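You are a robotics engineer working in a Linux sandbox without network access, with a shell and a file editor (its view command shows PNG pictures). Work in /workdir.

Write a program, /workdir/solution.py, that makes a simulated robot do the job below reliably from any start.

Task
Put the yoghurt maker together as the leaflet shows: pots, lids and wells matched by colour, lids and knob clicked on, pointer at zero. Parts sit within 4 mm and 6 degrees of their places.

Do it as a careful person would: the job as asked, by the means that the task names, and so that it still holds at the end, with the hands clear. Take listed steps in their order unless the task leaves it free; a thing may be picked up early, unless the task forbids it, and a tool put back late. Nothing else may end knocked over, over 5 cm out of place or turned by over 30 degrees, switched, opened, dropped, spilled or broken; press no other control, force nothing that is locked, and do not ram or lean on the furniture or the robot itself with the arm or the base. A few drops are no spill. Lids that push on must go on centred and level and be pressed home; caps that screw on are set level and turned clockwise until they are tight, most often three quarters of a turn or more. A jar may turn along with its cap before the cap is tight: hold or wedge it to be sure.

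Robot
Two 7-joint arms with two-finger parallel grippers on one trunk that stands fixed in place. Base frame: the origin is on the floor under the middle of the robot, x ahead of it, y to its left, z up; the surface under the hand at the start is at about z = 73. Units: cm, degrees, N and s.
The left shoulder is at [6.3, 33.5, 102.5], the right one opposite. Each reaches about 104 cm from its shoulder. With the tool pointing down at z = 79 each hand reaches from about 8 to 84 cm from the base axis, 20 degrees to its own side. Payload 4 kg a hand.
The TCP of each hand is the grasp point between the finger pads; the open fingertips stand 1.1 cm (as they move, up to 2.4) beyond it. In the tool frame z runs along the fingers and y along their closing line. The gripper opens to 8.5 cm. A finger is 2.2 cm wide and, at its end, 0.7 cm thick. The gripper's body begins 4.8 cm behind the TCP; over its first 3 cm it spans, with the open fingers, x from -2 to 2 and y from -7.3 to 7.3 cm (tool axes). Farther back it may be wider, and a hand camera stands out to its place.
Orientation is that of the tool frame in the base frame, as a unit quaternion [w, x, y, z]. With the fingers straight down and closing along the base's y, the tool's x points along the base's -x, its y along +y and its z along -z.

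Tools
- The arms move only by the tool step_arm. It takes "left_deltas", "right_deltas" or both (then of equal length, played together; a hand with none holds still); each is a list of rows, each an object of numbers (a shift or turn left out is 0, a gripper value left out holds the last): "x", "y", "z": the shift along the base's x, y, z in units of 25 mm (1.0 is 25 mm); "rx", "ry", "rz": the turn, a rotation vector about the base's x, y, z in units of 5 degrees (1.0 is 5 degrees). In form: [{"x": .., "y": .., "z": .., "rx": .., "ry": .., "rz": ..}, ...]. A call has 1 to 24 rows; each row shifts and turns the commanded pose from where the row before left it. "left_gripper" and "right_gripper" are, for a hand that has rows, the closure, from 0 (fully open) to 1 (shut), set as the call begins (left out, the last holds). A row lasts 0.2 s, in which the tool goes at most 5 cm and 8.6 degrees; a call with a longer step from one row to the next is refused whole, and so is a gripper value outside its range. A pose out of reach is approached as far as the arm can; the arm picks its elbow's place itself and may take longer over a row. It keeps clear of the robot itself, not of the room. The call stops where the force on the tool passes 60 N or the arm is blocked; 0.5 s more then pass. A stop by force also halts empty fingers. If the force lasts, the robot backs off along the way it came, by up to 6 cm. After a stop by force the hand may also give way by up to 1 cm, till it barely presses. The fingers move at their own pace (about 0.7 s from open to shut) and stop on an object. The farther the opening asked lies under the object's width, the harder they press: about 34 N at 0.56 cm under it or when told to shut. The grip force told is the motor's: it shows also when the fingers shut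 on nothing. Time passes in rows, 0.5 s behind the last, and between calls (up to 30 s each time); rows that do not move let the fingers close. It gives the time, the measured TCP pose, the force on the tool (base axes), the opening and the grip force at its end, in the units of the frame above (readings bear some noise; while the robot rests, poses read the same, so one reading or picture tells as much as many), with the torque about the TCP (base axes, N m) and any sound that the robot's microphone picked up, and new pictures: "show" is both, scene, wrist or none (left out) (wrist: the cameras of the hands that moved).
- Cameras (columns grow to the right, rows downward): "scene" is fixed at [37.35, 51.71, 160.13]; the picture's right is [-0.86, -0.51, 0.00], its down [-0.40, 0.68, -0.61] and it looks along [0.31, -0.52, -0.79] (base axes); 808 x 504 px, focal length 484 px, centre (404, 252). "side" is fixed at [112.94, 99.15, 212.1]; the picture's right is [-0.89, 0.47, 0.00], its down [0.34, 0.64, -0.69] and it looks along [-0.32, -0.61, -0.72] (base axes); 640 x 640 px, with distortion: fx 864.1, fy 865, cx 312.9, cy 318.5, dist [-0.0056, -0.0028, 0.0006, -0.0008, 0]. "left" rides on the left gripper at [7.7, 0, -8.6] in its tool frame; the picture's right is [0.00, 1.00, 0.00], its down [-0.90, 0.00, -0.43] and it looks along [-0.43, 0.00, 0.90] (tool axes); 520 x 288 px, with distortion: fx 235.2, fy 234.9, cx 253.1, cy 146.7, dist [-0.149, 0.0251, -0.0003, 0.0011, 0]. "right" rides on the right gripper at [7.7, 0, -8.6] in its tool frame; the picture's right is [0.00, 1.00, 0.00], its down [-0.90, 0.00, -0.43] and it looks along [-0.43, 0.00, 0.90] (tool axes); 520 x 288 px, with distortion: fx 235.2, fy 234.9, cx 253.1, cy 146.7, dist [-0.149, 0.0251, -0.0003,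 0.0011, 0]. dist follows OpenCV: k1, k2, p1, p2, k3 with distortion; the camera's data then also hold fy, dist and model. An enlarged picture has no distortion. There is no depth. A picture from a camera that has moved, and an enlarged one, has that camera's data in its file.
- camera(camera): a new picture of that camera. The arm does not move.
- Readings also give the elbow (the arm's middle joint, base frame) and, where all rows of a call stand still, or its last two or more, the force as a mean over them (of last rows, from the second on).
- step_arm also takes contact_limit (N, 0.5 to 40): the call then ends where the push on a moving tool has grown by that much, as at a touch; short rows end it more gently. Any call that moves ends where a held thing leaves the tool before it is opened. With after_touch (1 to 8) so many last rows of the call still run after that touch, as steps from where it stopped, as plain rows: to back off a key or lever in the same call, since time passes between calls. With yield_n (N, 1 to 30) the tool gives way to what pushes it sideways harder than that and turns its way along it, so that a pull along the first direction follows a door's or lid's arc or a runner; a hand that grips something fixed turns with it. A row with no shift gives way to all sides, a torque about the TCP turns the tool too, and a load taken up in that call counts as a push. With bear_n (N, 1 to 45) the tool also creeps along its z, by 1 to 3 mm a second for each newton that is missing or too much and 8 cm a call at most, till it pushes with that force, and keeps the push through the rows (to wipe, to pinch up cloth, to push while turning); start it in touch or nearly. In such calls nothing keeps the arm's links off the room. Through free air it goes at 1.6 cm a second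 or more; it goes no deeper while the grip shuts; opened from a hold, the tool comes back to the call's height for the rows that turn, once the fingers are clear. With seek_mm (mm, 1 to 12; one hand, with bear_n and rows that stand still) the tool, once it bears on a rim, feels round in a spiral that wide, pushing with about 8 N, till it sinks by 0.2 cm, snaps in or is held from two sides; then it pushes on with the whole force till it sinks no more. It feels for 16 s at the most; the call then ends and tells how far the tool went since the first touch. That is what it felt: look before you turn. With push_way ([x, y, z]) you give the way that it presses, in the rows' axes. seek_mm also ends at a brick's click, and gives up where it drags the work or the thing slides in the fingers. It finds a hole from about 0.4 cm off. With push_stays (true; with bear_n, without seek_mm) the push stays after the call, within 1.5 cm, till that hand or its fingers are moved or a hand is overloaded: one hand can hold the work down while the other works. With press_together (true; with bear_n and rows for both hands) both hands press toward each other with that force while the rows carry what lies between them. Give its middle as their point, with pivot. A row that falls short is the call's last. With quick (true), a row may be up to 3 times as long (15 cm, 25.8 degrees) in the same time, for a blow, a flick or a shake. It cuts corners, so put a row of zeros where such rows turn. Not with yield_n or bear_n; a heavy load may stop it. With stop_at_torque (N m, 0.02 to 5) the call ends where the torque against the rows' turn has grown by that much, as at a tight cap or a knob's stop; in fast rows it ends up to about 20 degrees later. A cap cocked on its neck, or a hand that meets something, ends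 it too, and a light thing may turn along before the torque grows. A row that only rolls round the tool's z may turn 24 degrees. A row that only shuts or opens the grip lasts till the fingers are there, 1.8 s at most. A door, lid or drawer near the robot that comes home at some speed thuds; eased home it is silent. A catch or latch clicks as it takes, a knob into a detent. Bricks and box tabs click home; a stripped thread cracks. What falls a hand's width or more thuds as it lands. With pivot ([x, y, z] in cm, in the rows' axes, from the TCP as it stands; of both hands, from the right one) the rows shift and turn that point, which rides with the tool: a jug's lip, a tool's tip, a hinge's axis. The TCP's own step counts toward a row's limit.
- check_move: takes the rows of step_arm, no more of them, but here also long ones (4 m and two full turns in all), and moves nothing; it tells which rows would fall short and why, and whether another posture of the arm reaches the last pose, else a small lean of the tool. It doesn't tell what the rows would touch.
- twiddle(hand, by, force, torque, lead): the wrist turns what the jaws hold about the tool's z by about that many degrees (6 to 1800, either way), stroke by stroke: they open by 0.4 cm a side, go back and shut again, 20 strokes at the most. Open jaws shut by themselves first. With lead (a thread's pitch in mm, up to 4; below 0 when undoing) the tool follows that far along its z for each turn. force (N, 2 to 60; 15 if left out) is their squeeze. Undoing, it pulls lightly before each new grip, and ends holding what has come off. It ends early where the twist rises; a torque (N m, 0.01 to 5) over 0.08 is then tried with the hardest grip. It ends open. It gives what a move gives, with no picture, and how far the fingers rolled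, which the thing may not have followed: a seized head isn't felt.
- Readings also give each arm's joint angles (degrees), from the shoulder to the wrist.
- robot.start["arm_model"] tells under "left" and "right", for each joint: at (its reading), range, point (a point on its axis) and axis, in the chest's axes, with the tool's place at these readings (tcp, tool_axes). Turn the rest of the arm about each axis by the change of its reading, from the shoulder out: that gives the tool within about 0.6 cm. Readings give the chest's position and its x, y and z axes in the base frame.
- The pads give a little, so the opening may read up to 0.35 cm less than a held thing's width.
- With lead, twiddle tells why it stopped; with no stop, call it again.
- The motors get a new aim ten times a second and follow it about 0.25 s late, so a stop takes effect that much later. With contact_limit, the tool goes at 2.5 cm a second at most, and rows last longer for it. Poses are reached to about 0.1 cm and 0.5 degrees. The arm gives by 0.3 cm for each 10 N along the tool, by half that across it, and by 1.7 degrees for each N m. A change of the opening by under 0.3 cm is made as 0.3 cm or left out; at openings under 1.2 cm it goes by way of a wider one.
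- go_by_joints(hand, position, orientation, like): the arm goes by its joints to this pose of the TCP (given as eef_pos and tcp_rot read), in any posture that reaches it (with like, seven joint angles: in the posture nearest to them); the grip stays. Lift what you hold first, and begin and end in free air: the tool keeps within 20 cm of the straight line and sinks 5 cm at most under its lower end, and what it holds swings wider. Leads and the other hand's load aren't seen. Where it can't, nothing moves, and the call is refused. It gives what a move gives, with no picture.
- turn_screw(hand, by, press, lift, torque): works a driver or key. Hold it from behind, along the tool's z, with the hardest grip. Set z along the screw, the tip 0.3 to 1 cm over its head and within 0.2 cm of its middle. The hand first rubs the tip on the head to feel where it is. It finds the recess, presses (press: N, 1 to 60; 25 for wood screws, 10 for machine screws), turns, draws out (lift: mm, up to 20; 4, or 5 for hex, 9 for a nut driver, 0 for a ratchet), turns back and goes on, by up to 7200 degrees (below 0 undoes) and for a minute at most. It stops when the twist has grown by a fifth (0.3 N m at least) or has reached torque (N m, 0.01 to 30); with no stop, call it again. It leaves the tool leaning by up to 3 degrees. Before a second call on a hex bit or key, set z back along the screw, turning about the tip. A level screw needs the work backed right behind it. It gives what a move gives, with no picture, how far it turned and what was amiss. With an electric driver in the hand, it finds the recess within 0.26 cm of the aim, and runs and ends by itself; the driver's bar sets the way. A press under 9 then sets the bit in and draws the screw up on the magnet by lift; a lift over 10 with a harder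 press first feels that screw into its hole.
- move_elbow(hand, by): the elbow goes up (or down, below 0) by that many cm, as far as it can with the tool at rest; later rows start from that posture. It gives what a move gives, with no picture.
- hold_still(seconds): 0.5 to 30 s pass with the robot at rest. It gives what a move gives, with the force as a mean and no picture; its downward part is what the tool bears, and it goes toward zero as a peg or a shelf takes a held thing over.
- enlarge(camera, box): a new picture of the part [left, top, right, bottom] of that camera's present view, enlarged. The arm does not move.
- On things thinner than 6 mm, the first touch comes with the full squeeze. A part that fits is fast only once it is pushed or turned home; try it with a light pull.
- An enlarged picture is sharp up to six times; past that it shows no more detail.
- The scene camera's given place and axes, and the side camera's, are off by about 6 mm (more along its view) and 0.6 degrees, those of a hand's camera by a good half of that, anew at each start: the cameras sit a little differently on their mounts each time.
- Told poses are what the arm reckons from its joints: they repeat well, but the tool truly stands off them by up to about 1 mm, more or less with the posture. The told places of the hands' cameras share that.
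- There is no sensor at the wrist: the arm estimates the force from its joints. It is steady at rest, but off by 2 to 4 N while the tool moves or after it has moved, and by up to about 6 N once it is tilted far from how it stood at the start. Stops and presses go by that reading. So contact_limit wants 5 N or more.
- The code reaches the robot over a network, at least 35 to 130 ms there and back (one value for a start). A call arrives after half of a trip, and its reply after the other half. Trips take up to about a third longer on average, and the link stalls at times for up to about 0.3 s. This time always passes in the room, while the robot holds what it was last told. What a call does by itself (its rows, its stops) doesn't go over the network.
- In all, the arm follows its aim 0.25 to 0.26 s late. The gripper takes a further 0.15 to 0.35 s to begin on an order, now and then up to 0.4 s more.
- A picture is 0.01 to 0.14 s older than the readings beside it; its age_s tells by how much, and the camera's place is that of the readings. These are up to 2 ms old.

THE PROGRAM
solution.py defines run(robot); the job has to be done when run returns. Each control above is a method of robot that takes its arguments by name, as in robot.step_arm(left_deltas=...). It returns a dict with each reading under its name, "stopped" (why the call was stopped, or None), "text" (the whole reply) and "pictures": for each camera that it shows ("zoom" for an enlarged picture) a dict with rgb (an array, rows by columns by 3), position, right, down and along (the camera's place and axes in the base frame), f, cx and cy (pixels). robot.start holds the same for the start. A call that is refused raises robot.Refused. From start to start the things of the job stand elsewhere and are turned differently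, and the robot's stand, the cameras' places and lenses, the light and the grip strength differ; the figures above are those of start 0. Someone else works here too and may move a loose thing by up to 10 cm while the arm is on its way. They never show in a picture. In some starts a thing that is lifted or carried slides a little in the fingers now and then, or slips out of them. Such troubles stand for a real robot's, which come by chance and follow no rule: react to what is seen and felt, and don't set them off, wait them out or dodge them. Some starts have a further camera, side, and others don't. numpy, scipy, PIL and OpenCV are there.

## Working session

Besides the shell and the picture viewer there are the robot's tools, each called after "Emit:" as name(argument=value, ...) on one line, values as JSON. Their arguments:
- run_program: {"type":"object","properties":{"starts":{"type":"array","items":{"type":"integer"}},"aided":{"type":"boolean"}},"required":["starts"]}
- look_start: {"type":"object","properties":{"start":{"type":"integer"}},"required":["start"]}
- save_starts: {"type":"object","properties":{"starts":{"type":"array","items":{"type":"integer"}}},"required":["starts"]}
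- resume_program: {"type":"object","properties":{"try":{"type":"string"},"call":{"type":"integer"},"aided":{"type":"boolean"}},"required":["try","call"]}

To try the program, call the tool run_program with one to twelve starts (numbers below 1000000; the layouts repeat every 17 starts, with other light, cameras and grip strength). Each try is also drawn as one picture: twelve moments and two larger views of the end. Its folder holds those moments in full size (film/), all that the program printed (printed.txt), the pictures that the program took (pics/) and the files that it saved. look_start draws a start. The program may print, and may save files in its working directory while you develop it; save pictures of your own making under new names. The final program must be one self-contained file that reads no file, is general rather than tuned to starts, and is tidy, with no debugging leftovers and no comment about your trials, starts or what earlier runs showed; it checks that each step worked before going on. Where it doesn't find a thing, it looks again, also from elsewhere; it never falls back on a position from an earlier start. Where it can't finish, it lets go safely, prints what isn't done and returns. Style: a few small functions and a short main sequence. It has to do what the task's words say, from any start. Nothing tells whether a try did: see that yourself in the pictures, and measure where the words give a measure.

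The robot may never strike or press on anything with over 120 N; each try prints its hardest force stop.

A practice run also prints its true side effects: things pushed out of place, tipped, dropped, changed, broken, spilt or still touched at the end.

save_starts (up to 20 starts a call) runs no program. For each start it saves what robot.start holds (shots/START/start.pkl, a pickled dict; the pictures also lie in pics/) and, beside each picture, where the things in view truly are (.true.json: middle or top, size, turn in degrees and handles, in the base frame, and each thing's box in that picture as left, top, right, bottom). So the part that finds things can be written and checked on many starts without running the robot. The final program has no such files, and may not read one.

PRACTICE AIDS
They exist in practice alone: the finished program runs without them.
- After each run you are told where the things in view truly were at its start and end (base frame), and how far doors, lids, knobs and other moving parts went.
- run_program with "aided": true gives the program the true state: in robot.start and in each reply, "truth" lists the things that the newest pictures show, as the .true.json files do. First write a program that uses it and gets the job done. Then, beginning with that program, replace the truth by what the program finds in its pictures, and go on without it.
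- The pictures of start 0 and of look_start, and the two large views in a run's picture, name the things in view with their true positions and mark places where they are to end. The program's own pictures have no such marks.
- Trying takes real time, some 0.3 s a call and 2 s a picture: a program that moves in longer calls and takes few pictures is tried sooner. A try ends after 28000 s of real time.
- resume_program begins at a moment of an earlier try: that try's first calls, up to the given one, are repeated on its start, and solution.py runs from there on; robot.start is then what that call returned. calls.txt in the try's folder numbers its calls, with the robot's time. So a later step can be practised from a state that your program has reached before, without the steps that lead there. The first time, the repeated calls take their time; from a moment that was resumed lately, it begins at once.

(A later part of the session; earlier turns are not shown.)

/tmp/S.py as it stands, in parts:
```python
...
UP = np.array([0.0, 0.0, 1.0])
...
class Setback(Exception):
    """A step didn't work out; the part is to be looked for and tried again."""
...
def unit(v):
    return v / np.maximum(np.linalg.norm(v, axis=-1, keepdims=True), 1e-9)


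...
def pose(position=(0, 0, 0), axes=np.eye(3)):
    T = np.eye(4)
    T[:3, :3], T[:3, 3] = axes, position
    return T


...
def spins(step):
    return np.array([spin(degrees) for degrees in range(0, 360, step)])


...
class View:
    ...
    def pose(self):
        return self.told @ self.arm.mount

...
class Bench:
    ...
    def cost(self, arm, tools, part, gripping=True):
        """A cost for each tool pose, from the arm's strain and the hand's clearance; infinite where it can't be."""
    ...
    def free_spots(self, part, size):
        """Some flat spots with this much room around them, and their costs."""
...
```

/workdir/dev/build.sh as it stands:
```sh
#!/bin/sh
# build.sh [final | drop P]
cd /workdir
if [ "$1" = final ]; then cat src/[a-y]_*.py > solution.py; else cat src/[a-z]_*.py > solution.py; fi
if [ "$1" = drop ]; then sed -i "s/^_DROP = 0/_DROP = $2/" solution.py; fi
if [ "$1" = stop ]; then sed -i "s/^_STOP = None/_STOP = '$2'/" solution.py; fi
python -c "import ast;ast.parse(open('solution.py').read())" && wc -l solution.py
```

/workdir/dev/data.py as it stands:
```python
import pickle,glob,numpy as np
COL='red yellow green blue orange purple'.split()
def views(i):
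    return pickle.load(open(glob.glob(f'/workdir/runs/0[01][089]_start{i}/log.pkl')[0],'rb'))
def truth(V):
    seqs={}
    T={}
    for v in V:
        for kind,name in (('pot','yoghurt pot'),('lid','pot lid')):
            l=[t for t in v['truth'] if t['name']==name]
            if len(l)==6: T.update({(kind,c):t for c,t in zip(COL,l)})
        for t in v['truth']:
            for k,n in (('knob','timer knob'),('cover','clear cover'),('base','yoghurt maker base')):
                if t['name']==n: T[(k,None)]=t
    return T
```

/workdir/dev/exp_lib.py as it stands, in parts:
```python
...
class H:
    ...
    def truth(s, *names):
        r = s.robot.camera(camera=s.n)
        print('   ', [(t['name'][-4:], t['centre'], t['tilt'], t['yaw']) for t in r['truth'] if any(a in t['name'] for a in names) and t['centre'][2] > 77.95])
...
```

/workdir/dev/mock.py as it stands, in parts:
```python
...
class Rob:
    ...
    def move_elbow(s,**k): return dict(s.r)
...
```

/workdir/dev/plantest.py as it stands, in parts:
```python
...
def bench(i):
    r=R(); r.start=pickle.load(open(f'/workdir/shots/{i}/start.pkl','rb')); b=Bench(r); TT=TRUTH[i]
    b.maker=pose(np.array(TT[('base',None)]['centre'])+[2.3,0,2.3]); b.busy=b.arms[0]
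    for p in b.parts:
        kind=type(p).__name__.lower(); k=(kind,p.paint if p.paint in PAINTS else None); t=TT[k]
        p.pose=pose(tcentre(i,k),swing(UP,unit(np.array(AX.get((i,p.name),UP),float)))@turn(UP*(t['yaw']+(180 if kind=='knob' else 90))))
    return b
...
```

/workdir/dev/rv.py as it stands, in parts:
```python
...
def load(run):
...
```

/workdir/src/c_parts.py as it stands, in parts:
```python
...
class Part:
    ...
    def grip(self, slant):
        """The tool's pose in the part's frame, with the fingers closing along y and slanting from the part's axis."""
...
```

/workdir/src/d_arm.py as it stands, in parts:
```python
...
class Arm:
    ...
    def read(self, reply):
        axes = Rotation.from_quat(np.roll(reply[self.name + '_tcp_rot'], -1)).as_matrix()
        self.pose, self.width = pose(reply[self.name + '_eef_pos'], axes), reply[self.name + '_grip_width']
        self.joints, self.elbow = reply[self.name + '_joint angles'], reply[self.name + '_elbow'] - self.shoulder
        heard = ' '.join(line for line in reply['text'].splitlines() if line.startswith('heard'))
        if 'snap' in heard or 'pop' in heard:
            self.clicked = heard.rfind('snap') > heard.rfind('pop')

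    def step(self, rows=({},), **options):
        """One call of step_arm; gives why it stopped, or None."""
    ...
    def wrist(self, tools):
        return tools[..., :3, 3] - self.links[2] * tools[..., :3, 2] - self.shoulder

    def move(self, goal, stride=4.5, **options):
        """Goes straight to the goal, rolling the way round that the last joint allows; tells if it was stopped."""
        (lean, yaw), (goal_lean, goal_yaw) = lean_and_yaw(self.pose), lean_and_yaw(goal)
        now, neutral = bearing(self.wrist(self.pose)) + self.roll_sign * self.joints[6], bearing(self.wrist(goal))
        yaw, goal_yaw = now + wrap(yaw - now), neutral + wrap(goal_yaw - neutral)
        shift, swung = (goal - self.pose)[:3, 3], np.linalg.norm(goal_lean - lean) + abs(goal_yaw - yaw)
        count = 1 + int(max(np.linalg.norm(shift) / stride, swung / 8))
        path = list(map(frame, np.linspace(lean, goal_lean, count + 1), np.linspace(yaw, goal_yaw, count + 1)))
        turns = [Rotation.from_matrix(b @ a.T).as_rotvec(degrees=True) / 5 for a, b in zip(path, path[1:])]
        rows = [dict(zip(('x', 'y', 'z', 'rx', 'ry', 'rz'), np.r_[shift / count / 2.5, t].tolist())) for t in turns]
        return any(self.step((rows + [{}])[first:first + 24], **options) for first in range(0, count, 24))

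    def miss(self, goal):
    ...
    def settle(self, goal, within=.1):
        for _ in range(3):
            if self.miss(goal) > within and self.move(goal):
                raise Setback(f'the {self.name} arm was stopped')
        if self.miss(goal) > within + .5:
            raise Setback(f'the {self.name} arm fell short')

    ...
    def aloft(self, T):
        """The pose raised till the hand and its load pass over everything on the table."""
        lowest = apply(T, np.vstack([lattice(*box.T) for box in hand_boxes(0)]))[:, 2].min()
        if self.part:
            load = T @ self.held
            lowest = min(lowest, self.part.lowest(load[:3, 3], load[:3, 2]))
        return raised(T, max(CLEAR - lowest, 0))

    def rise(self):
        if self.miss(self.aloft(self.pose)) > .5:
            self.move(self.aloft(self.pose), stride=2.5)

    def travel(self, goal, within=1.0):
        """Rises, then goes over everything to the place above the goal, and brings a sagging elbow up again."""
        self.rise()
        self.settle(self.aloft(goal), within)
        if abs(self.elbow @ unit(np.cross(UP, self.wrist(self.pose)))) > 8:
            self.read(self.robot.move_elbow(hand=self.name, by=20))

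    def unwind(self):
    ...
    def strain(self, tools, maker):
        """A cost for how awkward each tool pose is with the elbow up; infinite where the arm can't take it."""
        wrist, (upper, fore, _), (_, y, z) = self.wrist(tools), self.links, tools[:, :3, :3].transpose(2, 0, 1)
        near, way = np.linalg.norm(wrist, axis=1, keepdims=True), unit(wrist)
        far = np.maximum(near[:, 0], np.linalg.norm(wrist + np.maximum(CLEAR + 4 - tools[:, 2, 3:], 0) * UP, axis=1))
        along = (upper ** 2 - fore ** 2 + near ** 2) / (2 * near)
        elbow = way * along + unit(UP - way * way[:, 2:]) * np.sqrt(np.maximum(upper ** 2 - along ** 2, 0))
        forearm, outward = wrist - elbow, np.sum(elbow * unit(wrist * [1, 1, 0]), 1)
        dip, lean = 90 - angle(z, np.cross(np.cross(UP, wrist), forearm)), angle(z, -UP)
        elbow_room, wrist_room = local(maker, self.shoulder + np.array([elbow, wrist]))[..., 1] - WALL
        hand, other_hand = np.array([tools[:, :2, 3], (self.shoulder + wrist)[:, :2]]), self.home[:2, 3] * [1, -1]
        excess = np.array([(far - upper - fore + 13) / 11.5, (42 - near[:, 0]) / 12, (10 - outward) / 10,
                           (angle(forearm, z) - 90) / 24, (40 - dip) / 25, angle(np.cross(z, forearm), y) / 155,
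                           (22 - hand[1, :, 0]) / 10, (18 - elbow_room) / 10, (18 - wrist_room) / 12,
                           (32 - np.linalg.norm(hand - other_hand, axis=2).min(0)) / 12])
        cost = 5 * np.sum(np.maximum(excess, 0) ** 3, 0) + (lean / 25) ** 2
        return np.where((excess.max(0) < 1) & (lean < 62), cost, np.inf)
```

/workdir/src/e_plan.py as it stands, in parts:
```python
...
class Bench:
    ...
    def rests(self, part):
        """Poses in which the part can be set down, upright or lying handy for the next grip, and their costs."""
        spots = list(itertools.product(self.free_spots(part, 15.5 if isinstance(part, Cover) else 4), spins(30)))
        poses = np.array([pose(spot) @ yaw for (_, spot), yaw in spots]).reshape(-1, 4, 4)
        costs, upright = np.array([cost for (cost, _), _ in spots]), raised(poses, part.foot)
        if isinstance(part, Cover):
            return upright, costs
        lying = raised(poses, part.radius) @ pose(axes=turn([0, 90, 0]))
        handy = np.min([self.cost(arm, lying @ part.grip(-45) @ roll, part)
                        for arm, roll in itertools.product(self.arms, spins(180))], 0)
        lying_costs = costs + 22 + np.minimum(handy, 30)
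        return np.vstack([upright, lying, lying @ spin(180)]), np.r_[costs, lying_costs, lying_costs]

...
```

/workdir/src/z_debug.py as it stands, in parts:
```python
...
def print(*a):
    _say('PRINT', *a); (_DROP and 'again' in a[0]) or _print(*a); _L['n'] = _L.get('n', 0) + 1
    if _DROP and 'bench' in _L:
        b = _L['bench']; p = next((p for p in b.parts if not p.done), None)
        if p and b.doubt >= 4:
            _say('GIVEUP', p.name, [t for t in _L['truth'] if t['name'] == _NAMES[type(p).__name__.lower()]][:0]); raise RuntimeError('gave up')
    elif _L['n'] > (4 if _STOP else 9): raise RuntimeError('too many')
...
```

```bash
cd /workdir && cp -r src dev/src_v4 && python - <<'E'
import re
p='src/d_arm.py'; s=open(p).read()
s=s.replace('''    def move(self, goal, stride=4.5, **options):
        """Goes straight to the goal, rolling the way round that the last joint allows; tells if it was stopped."""
''','''    def rows_to(self, goal, stride=4.5):
        """The rows that go straight to the goal, rolling the way round that the last joint allows."""
''')
s=s.replace('''        rows = [dict(zip(('x', 'y', 'z', 'rx', 'ry', 'rz'), np.r_[shift / count / 2.5, t].tolist())) for t in turns]
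        return any(self.step((rows + [{}])[first:first + 24], **options) for first in range(0, count, 24))
''','''        return [dict(zip(('x', 'y', 'z', 'rx', 'ry', 'rz'), np.r_[shift / count / 2.5, t].tolist())) for t in turns]

    def move(self, goal, stride=4.5, **options):
        """Goes straight to the goal; tells whether it was stopped."""
        rows = self.rows_to(goal, stride)
        return any(self.step((rows + [{}])[first:first + 24], **options) for first in range(0, len(rows), 24))
''')
s=s.replace('''        """Rises, then goes over everything to the place above the goal, and brings a sagging elbow up again."""
        self.rise()
        self.settle(self.aloft(goal), within)
        if abs(self.elbow @ unit(np.cross(UP, self.wrist(self.pose)))) > 8:
            self.read(self.robot.move_elbow(hand=self.name, by=20))
''','''        """Rises, then goes over everything to the place above the goal, in short legs that keep the elbow up."""
        self.rise()
        rows = self.rows_to(self.aloft(goal))
        for first in range(0, len(rows), 5):
            if self.step(rows[first:first + 5]):
                raise Setback(f'the {self.name} arm was stopped')
            if abs(self.elbow @ unit(np.cross(UP, self.wrist(self.pose)))) > 7:
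                self.read(self.robot.move_elbow(hand=self.name, by=20))
        self.settle(self.aloft(goal), within)
''')
s=s.replace("(18 - elbow_room) / 10","(25 - elbow_room) / 11")
open(p,'w').write(s)
E
awk 'length>120' src/[a-y]*; dev/build.sh; export OMP_NUM_THREADS=1; python - <<'E'
import pickle
T=pickle.load(open('/workdir/dev/truth.pkl','rb'))
print([ (i,T[i][('base',None)]['centre'][:2]) for i in range(17)])
E
timeout 500 python dev/plantest.py
```

```text
1223 solution.py
[(0, [66.1, -9.5]), (1, [56.1, 5.5]), (2, [51.1, -9.5]), (3, [51.1, 5.5]), (4, [61.1, 5.5]), (5, [61.1, 10.5]), (6, [51.1, 5.5]), (7, [56.1, 5.5]), (8, [56.1, 5.5]), (9, [51.1, -9.5]), (10, [66.1, 10.5]), (11, [51.1, 0.5]), (12, [61.1, -4.5]), (13, [56.1, 5.5]), (14, [61.1, 5.5]), (15, [51.1, 10.5]), (16, [51.1, 5.5])]
0: yellow pot r 0/0 c5/2 ASIDE[52.0, -62.0, 76.0] ax[0.9, 0.5, 0.0]; yellow pot r 40/50 c6/7 ASIDE[70.0, -58.0, 76.0] ax[0.0, 0.0, 1.0]; 8s
3: 9s
1: 9s
4: knob r 12/30 c3/5 ASIDE[51.0, -20.0, 75.0] ax[0.0, -0.0, 1.0]; 10s
2: 8s
5: green pot r 25/40 c3/5; red pot r 30/30 c3/4; 8s
6: 8s
9: 10s
10: red pot r 30/30 c2/7; 7s
7: knob l 0/0 c5/3 ASIDE[46.0, -14.0, 76.0] ax[-0.9, -0.5, 0.0]; knob l 40/50 c9/8 ASIDE[46.0, -14.0, 75.0] ax[0.0, 0.0, 1.0]; 13s
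11: yellow pot r 0/0 c3/3 ASIDE[43.0, -36.0, 77.0] ax[0.9, -0.5, 0.0]; yellow pot r 50/40 c7/6; 10s
8: green pot r 20/20 c2/3 ASIDE[78.0, -18.0, 76.0] ax[1.0, -0.0, 0.0]; green pot r 20/20 c3/3 ASIDE[78.0, -18.0, 76.0] ax[1.0, -0.0, 0.0]; green pot r 20/20 c3/3 ASIDE[78.0, -18.0, 76.0] ax[1.0, 0.0, 0.0]; green pot r 20/20 c3/3 ASIDE[78.0, -18.0, 76.0] ax[1.0, 0.0, 0.0]; purple pot r 10/10 c3/4 ASIDE[46.0, -18.0, 77.0] ax[-0.5, 0.9, 0.0]; purple pot r 50/40 c6/5 ASIDE[80.0, -16.0, 76.0] ax[-0.0, -0.0, 1.0]; knob r 40/50 c14/8 ASIDE[46.0, -20.0, 75.0] ax[0.0, 0.0, 1.0]; 13s
12: 8s
15: red pot r 10/10 c2/3 ASIDE[61.0, -18.0, 77.0] ax[0.0, 1.0, 0.0]; red pot r 40/50 c10/4 ASIDE[55.0, -38.0, 76.0] ax[-0.0, -0.0, 1.0]; 10s
13: green pot r 10/30 c7/4; knob r 40/50 c15/8 ASIDE[46.0, -20.0, 75.0] ax[0.0, -0.0, 1.0]; 11s
16: 8s
14: knob l 0/0 c6/3 ASIDE[49.0, 34.0, 76.0] ax[-0.0, -1.0, 0.0]; knob l 40/50 c6/12 ASIDE[49.0, 28.0, 75.0] ax[0.0, -0.0, 1.0]; 11s
```

```bash
cd /workdir && export OMP_NUM_THREADS=1; cat dev/off.py | head -30; cp solution.py /tmp/sol_new.py; cat dev/src_v4/[a-z]_*.py > solution.py; timeout 500 python dev/plantest.py 8 13 15 7 0 11 14; cp /tmp/sol_new.py solution.py
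```

```text
import sys,pickle,importlib,types,glob; sys.path.insert(0,'/workdir/dev')
import numpy as np
from data import views as rawviews
S=types.ModuleType('S'); 
src=''.join(open(f).read() for f in sorted(glob.glob('/workdir/src/[a-y]_*.py')))
open('/tmp/S.py','w').write(src); sys.path.insert(0,'/tmp'); import S; from S import *
TRUTH=pickle.load(open('/workdir/dev/truth.pkl','rb'))
class FA:
    def __init__(s): s.mount=np.eye(4); s.white=np.ones(3)
def mk(arms,v):
    a=arms[v['hand']]; a.pose=pose(v['P'],v['R']); a.width=v['w']; w=View(a,v); w.tag=v['tag']; w.hand=v['hand']; return w
def prep(i):
    arms={'left':FA(),'right':FA()}; V=[mk(arms,v) for v in rawviews(i)]
    B=np.array(TRUTH[i][('base',None)]['centre'])+[2.3,0,2.3]; res=[]
    for h,a in arms.items():
        m,match=calibrate(a,pose(B+[.3,.3,0]),[v for v in V if v.hand==h and v.tag in('survey','base')]); res.append((m[:3,3]-B,bearing(m[:3,0]),match,a.mount[:3,3]))
    return arms,V,res
def tcentre(i,k):
    t=TRUTH[i][k]; c=np.array(t['centre'])
    return c+[0,0,4.4] if k[0]=='cover' else c
13: green pot r 10/30 c7/4; knob r 40/50 c15/8 ASIDE[46.0, -20.0, 75.0] ax[0.0, -0.0, 1.0]; 10s
8: green pot r 20/20 c2/3 ASIDE[78.0, -18.0, 76.0] ax[1.0, -0.0, 0.0]; green pot r 20/20 c3/3 ASIDE[78.0, -18.0, 76.0] ax[1.0, -0.0, 0.0]; green pot r 20/20 c3/3 ASIDE[78.0, -18.0, 76.0] ax[1.0, 0.0, 0.0]; green pot r 20/20 c3/3 ASIDE[78.0, -18.0, 76.0] ax[1.0, 0.0, 0.0]; purple pot r 10/10 c3/4 ASIDE[46.0, -18.0, 77.0] ax[-0.5, 0.9, 0.0]; purple pot r 50/40 c6/5 ASIDE[80.0, -16.0, 76.0] ax[-0.0, -0.0, 1.0]; knob r 40/50 c14/8 ASIDE[46.0, -20.0, 75.0] ax[0.0, 0.0, 1.0]; 15s
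15: red pot r 10/10 c2/3 ASIDE[61.0, -18.0, 77.0] ax[0.0, 1.0, 0.0]; red pot r 40/50 c10/4 ASIDE[55.0, -38.0, 76.0] ax[-0.0, -0.0, 1.0]; 9s
7: knob l 0/0 c5/3 ASIDE[46.0, -14.0, 76.0] ax[-0.9, -0.5, 0.0]; knob l 40/50 c9/8 ASIDE[46.0, -14.0, 75.0] ax[0.0, 0.0, 1.0]; 11s
0: yellow pot r 0/0 c5/2 ASIDE[52.0, -62.0, 76.0] ax[0.9, 0.5, 0.0]; yellow pot r 40/50 c6/7 ASIDE[70.0, -58.0, 76.0] ax[0.0, 0.0, 1.0]; 9s
11: yellow pot r 0/0 c3/3 ASIDE[43.0, -36.0, 77.0] ax[0.9, -0.5, 0.0]; yellow pot r 50/40 c7/6; 10s
14: knob l 0/0 c6/3 ASIDE[49.0, 34.0, 76.0] ax[-0.0, -1.0, 0.0]; knob l 40/50 c6/12 ASIDE[49.0, 28.0, 75.0] ax[0.0, -0.0, 1.0]; 11s
```

```bash
cd /workdir && export OMP_NUM_THREADS=1; sed -i "s#glob.glob('/workdir/src/\[a-y\]_\*.py')#glob.glob(__import__('os').environ.get('SRC','/workdir/src')+'/[a-y]_*.py')#" dev/off.py; SRC=/workdir/dev/src_v4 timeout 500 python dev/plantest.py 8 13; SRC=/workdir/dev/src_v3 timeout 500 python dev/plantest.py 8 13; grep -E "plan|set_aside" runs/025_start59/log.txt | head -12
```

```text
13: green pot r 10/30 c7/4; knob r 40/50 c15/7 ASIDE[46.0, -20.0, 75.0] ax[0.0, -0.0, 1.0]; 13s
8: green pot r 10/10 c5/13 ASIDE[44.0, -48.0, 76.0] ax[0.9, 0.5, 0.0]; green pot r 50/40 c6/5; purple pot r 10/10 c3/4 ASIDE[46.0, -18.0, 77.0] ax[-0.5, 0.9, 0.0]; purple pot r 50/40 c6/5 ASIDE[80.0, -24.0, 76.0] ax[-0.0, -0.0, 1.0]; knob r 40/50 c14/7 ASIDE[46.0, -20.0, 75.0] ax[0.0, -0.0, 1.0]; 15s
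13: green pot r 10/30 c7/4; knob r 40/50 c15/7 ASIDE[52.0, -28.0, 75.0] ax[0.0, 0.0, 1.0]; 13s
8: green pot r 10/10 c5/8 ASIDE[52.0, -48.0, 76.0] ax[0.9, 0.5, 0.0]; green pot r 40/50 c10/4 ASIDE[42.0, -48.0, 76.0] ax[0.0, 0.0, 1.0]; purple pot r 10/10 c3/4 ASIDE[46.0, -18.0, 77.0] ax[-0.5, 0.9, 0.0]; purple pot r 50/40 c6/5 ASIDE[80.0, -24.0, 76.0] ax[-0.0, -0.0, 1.0]; knob r 40/50 c12/7 ASIDE[52.0, -28.0, 75.0] ax[0.0, -0.0, 1.0]; 16s
[ 50    95] plan green pot right ASIDE lean [10.0, -1.0] yaw -8 cpu 0.2
[ 62   124] set_aside green pot [-9.82, -45.0, -4.87] clicked False best 0.00 cpu 0.1
[ 67   130] plan green pot right ASIDE lean [-37.0, -22.0] yaw -150 cpu 0.4
[ 81   167] set_aside green pot [-19.89, -44.95, -4.09] clicked False best 0.00 cpu 0.1
[ 86   173] plan green pot right direct lean [-7.0, -7.0] yaw 45 cpu 0.2
[111   221] plan yellow pot right direct lean [9.0, 5.0] yaw 30 cpu 0.2
[133   259] plan red pot right direct lean [10.0, -0.0] yaw 0 cpu 0.2
[174   327] plan red pot right direct lean [10.0, -3.0] yaw -15 cpu 0.2
[196   364] plan green lid right direct lean [-0.0, 0.0] yaw -46 cpu 0.2
[222   407] plan yellow lid right direct lean [-3.0, 10.0] yaw 105 cpu 0.3
[246   446] plan red lid left direct lean [0.0, 0.0] yaw -46 cpu 0.2
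[273   491] plan purple pot right ASIDE lean [10.0, -1.0] yaw -3 cpu 0.3
```

```bash
cd /workdir && export OMP_NUM_THREADS=1; cat > /tmp/dbg.py <<'E'
import sys; sys.path.insert(0,'/workdir/dev')
from plantest import *
b=bench(8); p=b.parts[0]; print(p.pose[:3,3], b.maker[:3,3])
print([(round(c,1),s.round().tolist()) for c,s in b.free_spots(p,4)])
rests,rc=b.rests(p)
for i in np.argsort(rc)[:400]:
    if abs(rests[i][2,2])<.1 and rests[i][2,0]<0 and rc[i]<45:
        cs=[min(b.cost(a,(rests[i]@sp@p.grip(sl))[None],p)[0] for sp in spins(180)) for a in b.arms[:1] for sl in (-100,-90,-80,80,90,100)]
        print(rests[i][:3,3].round(),rests[i][:3,2].round(1),round(rc[i],1),np.round(cs))
E
python /tmp/dbg.py | head -70
```

```text
[ 79.  -18.9  75.7] [58.4  5.5 79. ]
[(np.float64(1.7), [78.0, -18.0, 73.0]), (np.float64(2.0), [80.0, -24.0, 73.0]), (np.float64(2.4), [76.0, -12.0, 73.0]), (np.float64(2.5), [66.0, 40.0, 74.0]), (np.float64(2.5), [66.0, -14.0, 74.0]), (np.float64(2.5), [76.0, -28.0, 73.0]), (np.float64(2.6), [58.0, -46.0, 73.0]), (np.float64(2.7), [64.0, -48.0, 73.0]), (np.float64(2.8), [52.0, -48.0, 73.0]), (np.float64(2.8), [70.0, -48.0, 73.0]), (np.float64(2.9), [44.0, -48.0, 73.0]), (np.float64(3.1), [76.0, -48.0, 73.0]), (np.float64(3.5), [66.0, 54.0, 73.0])]
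[ 44. -48.  76.] [0.9 0.5 0. ] 29.9 [inf  6.  3.  7.  9. inf]
[66. 40. 77.] [-0. -1.  0.] 33.5 [inf inf inf inf inf inf]
[ 80. -24.  76.] [-0.5  0.9  0. ] 33.7 [inf inf inf inf inf inf]
[ 52. -48.  76.] [0.5 0.9 0. ] 34.0 [inf  5.  2.  5.  6. inf]
[ 44. -48.  76.] [0.5 0.9 0. ] 34.7 [inf  6.  3.  5.  7. inf]
[ 44. -48.  76.] [1. 0. 0.] 34.8 [inf  6.  6. inf inf inf]
[ 70. -48.  76.] [0. 1. 0.] 35.0 [inf  7.  4.  4.  6. inf]
[ 80. -24.  76.] [-0.5 -0.9  0. ] 35.0 [inf inf inf inf inf inf]
[ 52. -48.  76.] [0. 1. 0.] 35.3 [inf  6.  3.  3.  5. inf]
[ 52. -48.  76.] [0.9 0.5 0. ] 35.9 [inf  5.  3.  7.  8. inf]
[ 66. -14.  77.] [0. 1. 0.] 36.4 [inf  2.  4.  5.  3. inf]
[ 78. -18.  76.] [-0.5  0.9  0. ] 36.4 [inf inf inf inf inf inf]
[ 66. -14.  77.] [-0.5  0.9  0. ] 36.7 [inf inf inf inf inf inf]
[ 78. -18.  76.] [-0.5 -0.9  0. ] 36.8 [inf inf inf inf inf inf]
[ 76. -12.  76.] [-1.  0.  0.] 37.2 [inf inf inf  6. inf inf]
[ 44. -48.  76.] [0. 1. 0.] 37.7 [inf  7.  5.  6.  6. inf]
[ 78. -18.  76.] [-1.  0.  0.] 37.8 [inf inf inf  4. inf inf]
[ 76. -12.  76.] [-0. -1.  0.] 38.2 [inf inf inf inf inf inf]
[ 76. -48.  76.] [-0.5  0.9  0. ] 39.1 [inf inf  8.  5. inf inf]
[ 80. -24.  76.] [-0.9  0.5  0. ] 41.2 [inf inf inf inf inf inf]
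```

```bash
cd /workdir && export OMP_NUM_THREADS=1; python - <<'E'
p='src/d_arm.py'; s=open(p).read()
s=s.replace("(25 - elbow_room) / 11","(25 - elbow_room) / 14")
s=s.replace("""        for first in range(0, len(rows), 5):
            if self.step(rows[first:first + 5]):""","""        for first in range(0, len(rows), 4):
            if self.step(rows[first:first + 4]):""")
s=s.replace("self.wrist(self.pose)))) > 7:","self.wrist(self.pose)))) > 6.5:")
open(p,'w').write(s)
p='src/e_plan.py'; s=open(p).read()
s=s.replace("""        handy = np.min([self.cost(arm, lying @ part.grip(-45) @ roll, part)
                        for arm, roll in itertools.product(self.arms, spins(180))], 0)
        lying_costs = costs + 22 + np.minimum(handy, 30)
""","""        handy = np.min([self.cost(arm, lying @ part.grip(slant) @ roll, part) + 22 * (slant == -90)
                        for arm, slant, roll in itertools.product(self.arms, (-45, -90), spins(180))], 0)
        lying_costs = costs + 22 + np.minimum(handy, 40)
""")
open(p,'w').write(s)
E
awk 'length>120' src/[a-y]*; dev/build.sh; timeout 550 python dev/plantest.py; head -30 dev/plantest2.py
```

```text
1223 solution.py
0: yellow pot r 0/0 c5/2 ASIDE[52.0, -62.0, 76.0] ax[0.9, 0.5, 0.0]; yellow pot r 40/50 c6/7 ASIDE[70.0, -58.0, 76.0] ax[0.0, 0.0, 1.0]; 13s
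3: 15s
1: 13s
4: knob r 12/30 c3/5 ASIDE[51.0, -20.0, 75.0] ax[0.0, -0.0, 1.0]; 14s
2: 15s
5: green pot r 25/40 c3/5; red pot r 30/30 c3/4; 12s
6: 14s
9: 14s
10: red pot r 30/30 c2/7; 10s
7: knob l 0/0 c5/3 ASIDE[46.0, -14.0, 76.0] ax[-0.9, -0.5, 0.0]; knob l 40/50 c9/8 ASIDE[46.0, -14.0, 75.0] ax[0.0, 0.0, 1.0]; 19s
11: yellow pot r 0/0 c2/4 ASIDE[41.0, -52.0, 76.0] ax[0.9, 0.5, 0.0]; yellow pot r 50/40 c6/6; 16s
8: green pot r 10/10 c5/16 ASIDE[44.0, -48.0, 76.0] ax[0.9, 0.5, 0.0]; green pot r 50/40 c6/5; purple pot r 10/10 c3/4 ASIDE[46.0, -18.0, 77.0] ax[-0.5, 0.9, 0.0]; purple pot r 50/40 c6/5 ASIDE[80.0, -16.0, 76.0] ax[-0.0, -0.0, 1.0]; knob r 40/50 c14/8 ASIDE[46.0, -20.0, 75.0] ax[0.0, 0.0, 1.0]; 20s
12: 13s
15: red pot r 10/10 c2/3 ASIDE[61.0, -18.0, 77.0] ax[0.0, 1.0, 0.0]; red pot r 40/50 c10/4 ASIDE[55.0, -38.0, 76.0] ax[-0.0, -0.0, 1.0]; 17s
13: green pot r 10/30 c7/4; knob r 40/50 c15/8 ASIDE[46.0, -20.0, 75.0] ax[0.0, -0.0, 1.0]; 17s
16: 15s
14: knob l 0/0 c6/3 ASIDE[49.0, 34.0, 76.0] ax[-0.0, -1.0, 0.0]; knob l 40/50 c6/12 ASIDE[49.0, 28.0, 75.0] ax[0.0, -0.0, 1.0]; 17s
import sys; sys.path.insert(0,'/workdir/dev')
from plantest import *
def go2(seed):
    rng=np.random.default_rng(seed); i=seed%17; b=bench(i); k=rng.choice([0,1,2,6,7,8,12]); p=b.parts[k]
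    for q in b.parts[:k]: q.pose=b.seats(q)[0]; q.done=True
    start=p.pose[:3,3]
    while True:
        t=rng.uniform(); c=start*(1-t)+b.maker[:3,3]*t+rng.normal(0,6,3)*[1,1,0]; l=local(b.maker,c)
        on=box_distance(l*[1,1,0]-10*UP,BLOCKS[0]); c[2]=(BOARD if on==0 else TABLE)+p.radius
        if 0<on<p.half+1 or l[0]<EDGE+4: continue
        g=np.delete(b.gaps(c[None],p),[0,3],0).min()
        if g>np.hypot(p.radius,p.half)*.9: break
    p.pose=pose(c)@spin(rng.uniform(0,360))@pose(axes=turn([0,90,0])); s=f'{seed} L{i} {p.name} {l[:2].round(0)} ax{p.pose[:2,2].round(1)}:'; t0=time.process_time()
    for n in range(6):
        try:
            b.busy=b.plan_looks(p)[0]; arm,tool,direct=b.plan_grip(p,b.seats(p)[0])
        except Setback as e: s+=' FAIL'; break
        b.busy=arm; c1=b.cost(arm,tool[None],p)[0]; arm.part=p; arm.held=np.linalg.inv(tool)@p.pose
        if direct: t2=b.plan_place(arm,b.seats(p))
        else:
            rests,costs=b.rests(p); t2=b.plan_place(arm,rests@np.linalg.inv(square_up(arm.held,np.eye(3)[1]))@arm.held,costs)
        c2=b.cost(arm,t2[None],p)[0]; arm.part=None; p.pose=t2@arm.held
        s+=f" {arm.name[0]}{angle(tool[:3,2],-UP):.0f}/{angle(t2[:3,2],-UP):.0f} c{c1:.0f}/{c2:.0f}"+('D' if direct else 'U' if p.pose[2,2]>.9 else 'L')
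        if direct: break
    else: s+=' LOOP'
    print(s,'%.0fs'%(time.process_time()-t0),flush=True)
if __name__=='__main__': Pool(2).map(go2,range(int(sys.argv[1]),int(sys.argv[2])),1)
```

```bash
cd /workdir && export OMP_NUM_THREADS=1; timeout 570 python dev/plantest2.py 0 60 > /tmp/p2new.txt; grep -c . /tmp/p2new.txt; grep -E "FAIL|LOOP" /tmp/p2new.txt; awk '{n=gsub(/ c[0-9]+\/[0-9]+/,""); s+=n} END {print s/NR}' /tmp/p2new.txt
```

```text
60
6 L6 purple pot [ -9. -26.] ax[-0.5  0.9]: FAIL 1s
7 L7 knob [-16.  -7.] ax[0.5 0.8]: FAIL 1s
20 L3 knob [-16.  -2.] ax[0.9 0.5]: FAIL 1s
25 L8 purple pot [ 17. -56.] ax[0.4 0.9]: FAIL 1s
26 L9 knob [-6. 21.] ax[-1.  -0.3]: FAIL 1s
27 L10 green pot [ 12. -19.] ax[ 0.2 -1. ]: FAIL 0s
29 L12 knob [-17.   4.] ax[0.1 1. ]: FAIL 1s
30 L13 green pot [ 26. -16.] ax[ 0.8 -0.6]: FAIL 0s
34 L0 green pot [ 22. -18.] ax[-0.5  0.8]: FAIL 0s
39 L5 knob [-8. 15.] ax[-0.5  0.8]: FAIL 1s
47 L13 green pot [ 11. -17.] ax[ 1.  -0.2]: FAIL 0s
48 L14 green pot [  5. -17.] ax[-1.  -0.2]: FAIL 0s
52 L1 knob [-7. 16.] ax[ 0.6 -0.8]: FAIL 1s
56 L5 red pot [ 26. -26.] ax[0.1 1. ]: FAIL 0s
2
```

```bash
cd /workdir && export OMP_NUM_THREADS=1; dev/build.sh; timeout 500 python dev/mock.py 1 3 2>&1 | tail -20
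```

```text
1223 solution.py
                                        ^^^^^^^^^^^^^^^^^^^^^^^^^^^^^^
RuntimeError: too many

{'dial': 0, 'press_home': 0, 'set_aside': 2}
== 2
blue lid: the fingers find no room around it; looking again
blue lid: the fingers find no room around it; looking again
blue lid: the fingers find no room around it; looking again
blue lid: the fingers find no room around it; looking again
blue lid: the fingers find no room around it; looking again
blue lid: the fingers find no room around it; looking again
blue lid: the fingers find no room around it; looking again
blue lid: the fingers find no room around it; looking again
blue lid: the fingers find no room around it; looking again
blue lid: the fingers find no room around it; looking again
any')
                                        ^^^^^^^^^^^^^^^^^^^^^^^^^^^^^^
RuntimeError: too many

{'dial': 0, 'press_home': 1, 'set_aside': 2}
```

```bash
cd /workdir && cat dev/mock.py; export OMP_NUM_THREADS=1;  timeout 500 python dev/mock.py 1 3 2>&1 | head -30; ls; tail -30 log.txt
```

```text
# logic-only smoke test of the built solution.py: kinematic robot, stubbed seeing, random troubles
import sys,os,pickle,numpy as np; sys.path.insert(0,'/workdir/dev'); sys.path.insert(0,'/workdir'); os.chdir('/tmp')
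import solution as S; from solution import *
from builtins import print
import plantest
class Rob:
    class Refused(Exception): pass
    def __init__(s,i,seed):
        s.start=pickle.load(open(f'/workdir/shots/{i}/start.pkl','rb')); s.r={k:v for k,v in s.start.items() if k!='pictures'}; s.r.update(stopped=None,text=''); s.rng=np.random.default_rng(seed)
        t=plantest.bench(i); s.maker=t.maker; s.true={p.name:p.pose for p in t.parts}; s.P={p.name:p for p in t.parts}; s.held=None; s.snapped=set()
    def T(s,h): return pose(s.r[h+'_eef_pos'],Rotation.from_quat(np.roll(s.r[h+'_tcp_rot'],-1)).as_matrix())
    def step_arm(s,contact_limit=None,bear_n=None,**k):
        h='left' if 'left_deltas' in k else 'right'; T=s.T(h); s.r.update(stopped=None,text='')
        near=min(s.true,key=lambda n:np.linalg.norm(s.true[n][:3,3]-T[:3,3]-1.5*T[:3,2])); p=s.P[near]
        if h+'_gripper' in k:
            w=8.5*(1-k[h+'_gripper']); s.held=None
            if w==0 and np.linalg.norm(local(T,s.true[near][:3,3]))<4: w=2*p.radius; s.held=(h,near,np.linalg.inv(T)@s.true[near])
            s.r[h+'_grip_width']=w
        assert 1<=len(k[h+'_deltas'])<=24
        for row in k[h+'_deltas']:
            d=np.array([row.get(a,0) for a in ('x','y','z','rx','ry','rz')]); assert np.linalg.norm(d[:3])<=2 and np.linalg.norm(d[3:])<=1.72
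            T=pose(T[:3,3]+2.5*d[:3],turn(5*d[3:])@T[:3,:3])
            if s.held and s.held[0]==h:
                n=s.held[1]; X=s.true[n]=T@s.held[2]; seat=s.maker@s.P[n].seat
                floor=seat[2,3] if np.linalg.norm((X-seat)[:2,3])<2 else -9
                if X[2,3]<floor and contact_limit:
                    T=raised(T,floor-X[2,3]); s.true[n]=T@s.held[2]; s.r['stopped']='touch'
                    if n=='knob' and s.rng.uniform()<.7: s.true[n]=s.true[n]@spin(s.rng.uniform(-70,70)); s.held=(h,n,np.linalg.inv(T)@s.true[n])
                    break
            elif contact_limit and s.r[h+'_grip_width']==0 and T[2,3]<s.true[near][2,3]+p.half+2.4: s.r['stopped']='touch'; break
        if bear_n and bear_n>20 and s.rng.uniform()<.5: s.r['text']='heard: a snap'
        s.r[h+'_eef_pos']=T[:3,3].tolist(); s.r[h+'_tcp_rot']=np.roll(Rotation.from_matrix(T[:3,:3]).as_quat(),1).tolist()
        s.r[h+'_joint angles']=[0,15,0,90,0,-5 if s.rng.uniform()<.3 else 75,0]
        return dict(s.r,clock=0)
    def move_elbow(s,**k): return dict(s.r)
    def go_by_joints(s,hand,position,orientation,like): s.r[hand+'_eef_pos'],s.r[hand+'_tcp_rot']=position,orientation; return dict(s.r)
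    def camera(s,camera): return dict(pictures=s.start['pictures'])
    def enlarge(s,camera,box): return dict(pictures=dict(zoom=s.start['pictures'][camera]))
for seed in range(int(sys.argv[1]),int(sys.argv[2])):
    rob=Rob(seed%17,seed); ok=lambda:.6 if rob.rng.uniform()>.04 else .1
    S.find_maker=lambda v:rob.maker; S.calibrate=lambda a,m,v:m
    for c in (Part,Pot,Knob,Cover):
        c.search=lambda p,v,r:[(np.float64(ok()),rob.true[p.name])]; c.measure=lambda p,v:(ok(),rob.true[p.name]); c.fit_edges=lambda p,T,v,b:(ok(),T)
    if hasattr(S,'_L'): S._L.update(n=0,out=[],views=[])
    print('==',seed); S.run(rob)
    if hasattr(S,'_L'): print({k:sum(f'] {k}' in l for l in S._L['out']) for k in ('dial','press_home','set_aside')})
== 1
green pot: it is not in sight; looking again
green lid: it is not where it was; looking again
orange lid: the fingers find no room around it; looking again
orange lid: the fingers find no room around it; looking again
orange lid: the fingers find no room around it; looking again
orange lid: the fingers find no room around it; looking again
orange lid: the fingers find no room around it; looking again
orange lid: the fingers find no room around it; looking again
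orange lid: the fingers find no room around it; looking again
orange lid: the fingers find no room around it; looking again
any')
                                        ^^^^^^^^^^^^^^^^^^^^^^^^^^^^^^
RuntimeError: too many

{'dial': 0, 'press_home': 0, 'set_aside': 2}
== 2
blue lid: the fingers find no room around it; looking again
blue lid: the fingers find no room around it; looking again
blue lid: the fingers find no room around it; looking again
blue lid: the fingers find no room around it; looking again
blue lid: the fingers find no room around it; looking again
blue lid: the fingers find no room around it; looking again
blue lid: the fingers find no room around it; looking again
blue lid: the fingers find no room around it; looking again
blue lid: the fingers find no room around it; looking again
blue lid: the fingers find no room around it; looking again
any')
                                        ^^^^^^^^^^^^^^^^^^^^^^^^^^^^^^
RuntimeError: too many
dev
pics
runs
shots
solution.py
src
start0tail: cannot open 'log.txt' for reading: No such file or directory
```

```bash
cd /workdir && grep -n "blue lid" /tmp/log.txt | head -30 | cut -c1-200; tail -12 /tmp/log.txt | cut -c1-200
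```

```text
2:[1320     0] survey  green pot ([60.5, -29.5, 77.9], 0); yellow pot ([50.2, -51.4, 77.9], 0); red pot ([62.7, -38.6, 77.9], 0); green lid ([41.5, -38.0, 75.2], 0); yellow lid None; red lid ([44.4, 9
28:[1497     0] survey  yellow lid ([43.8, -29.1, 75.2], 0); red lid ([44.4, 9.7, 75.2], 0); purple pot ([64.2, -46.8, 77.9], 0); orange pot ([51.5, -38.0, 77.9], 0); blue pot ([51.5, -29.5, 77.9], 0)
81:[1756     0] inspect blue lid at [53.3, 9.7, 75.2] tilt 180 seat  best 0.00 cpu 0.3
82:[1756     0] plan blue lid right ASIDE lean [29.0, -8.0] yaw 165 cpu 1.0
83:[1769     0] pick blue lid at [53.3, 9.7, 75.2] tilt 180 w 5.7 shift None best 0.00 cpu 0.0
84:[1787     0] set_aside blue lid [3.9, -41.0, -7.15] clicked False best 0.00 cpu 0.8
85:[1799     0] inspect blue lid at [53.4, -42.5, 76.3] tilt 90 seat  best 0.00 cpu 0.2
86:[1799     0] plan blue lid right ASIDE lean [-20.0, -35.0] yaw 60 cpu 4.2
87:[1811     0] pick blue lid at [53.4, -42.5, 76.3] tilt 90 w 5.7 shift None best 0.00 cpu 0.0
88:[1822     0] set_aside blue lid [9.9, -41.0, -9.3] clicked False best 0.00 cpu 0.9
89:[1833     0] inspect blue lid at [59.4, -42.5, 74.2] tilt 0 seat  best 0.00 cpu 0.2
92:[1843     0] drag blue lid  best 0.00 cpu 0.1
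93:[1843     0] PRINT blue lid: the fingers find no room around it; looking again
94:[1886     0] survey  blue lid ([59.4, -42.5, 74.2], 0); knob ([35.3, -5.0, 75.4], 0); cover ([45.4, 26.4, 84.1], 0) maker [53.4, -9.5, 79.0] best 0.00 cpu 0.1
95:[1898     0] inspect blue lid at [59.4, -42.5, 74.2] tilt 0 seat  best 0.00 cpu 0.2
98:[1907     0] drag blue lid  best 0.00 cpu 0.1
99:[1907     0] PRINT blue lid: the fingers find no room around it; looking again
100:[1948     0] survey  blue lid ([59.4, -42.5, 74.2], 0); knob ([35.3, -5.0, 75.4], 0); cover ([45.4, 26.4, 84.1], 0) maker [53.4, -9.5, 79.0] best 0.00 cpu 0.1
101:[1960     0] inspect blue lid at [59.4, -42.5, 74.2] tilt 0 seat  best 0.00 cpu 0.2
104:[1969     0] drag blue lid  best 0.00 cpu 0.1
105:[1969     0] PRINT blue lid: the fingers find no room around it; looking again
106:[2010     0] survey  blue lid ([59.4, -42.5, 74.2], 0); knob ([35.3, -5.0, 75.4], 0); cover ([45.4, 26.4, 84.1], 0) maker [53.4, -9.5, 79.0] best 0.00 cpu 0.1
107:[2022     0] inspect blue lid at [59.4, -42.5, 74.2] tilt 0 seat  best 0.00 cpu 0.2
110:[2032     0] drag blue lid  best 0.00 cpu 0.1
111:[2032     0] PRINT blue lid: the fingers find no room around it; looking again
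112:[2071     0] survey  blue lid ([59.4, -42.5, 74.2], 0); knob ([35.3, -5.0, 75.4], 0); cover ([45.4, 26.4, 84.1], 0) maker [53.4, -9.5, 79.0] best 0.00 cpu 0.1
113:[2083     0] inspect blue lid at [59.4, -42.5, 74.2] tilt 0 seat  best 0.00 cpu 0.2
116:[2093     0] drag blue lid  best 0.00 cpu 0.1
117:[2093     0] PRINT blue lid: the fingers find no room around it; looking again
118:[2134     0] survey  blue lid ([59.4, -42.5, 74.2], 0); knob ([35.3, -5.0, 75.4], 0); cover ([45.4, 26.4, 84.1], 0) maker [53.4, -9.5, 79.0] best 0.00 cpu 0.1
Traceback (most recent call last):
  File "/workdir/solution.py", line 1217, in run
    try: _run(_Robot(robot))
         ~~~~^^^^^^^^^^^^^^^
  File "/workdir/solution.py", line 1097, in run
    print(f'{part.name}: {reason}; looking again')
    ~~~~~^^^^^^^^^^^^^^^^^^^^^^^^^^^^^^^^^^^^^^^^^
  File "/workdir/solution.py", line 1122, in print
    elif _L['n'] > (4 if _STOP else 9): raise RuntimeError('too many')
                                        ^^^^^^^^^^^^^^^^^^^^^^^^^^^^^^
RuntimeError: too many
```

```bash
cd /workdir && sed -i 's/for c in (Part,Pot,Knob,Cover):/for c in (Part,Pot,Cap,Knob,Cover):/' dev/mock.py; export OMP_NUM_THREADS=1;  timeout 500 python dev/mock.py 1 3 2>&1 | tail -30
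```

```text
== 1
green pot: it is not in sight; looking again
green lid: it is not where it was; looking again
blue lid: it is not where it was; looking again
cover: it is not where it was; looking again
The yoghurt maker is put together.
{'dial': 1, 'press_home': 0, 'set_aside': 0}
== 2
The yoghurt maker is put together.
{'dial': 0, 'press_home': 1, 'set_aside': 0}
```

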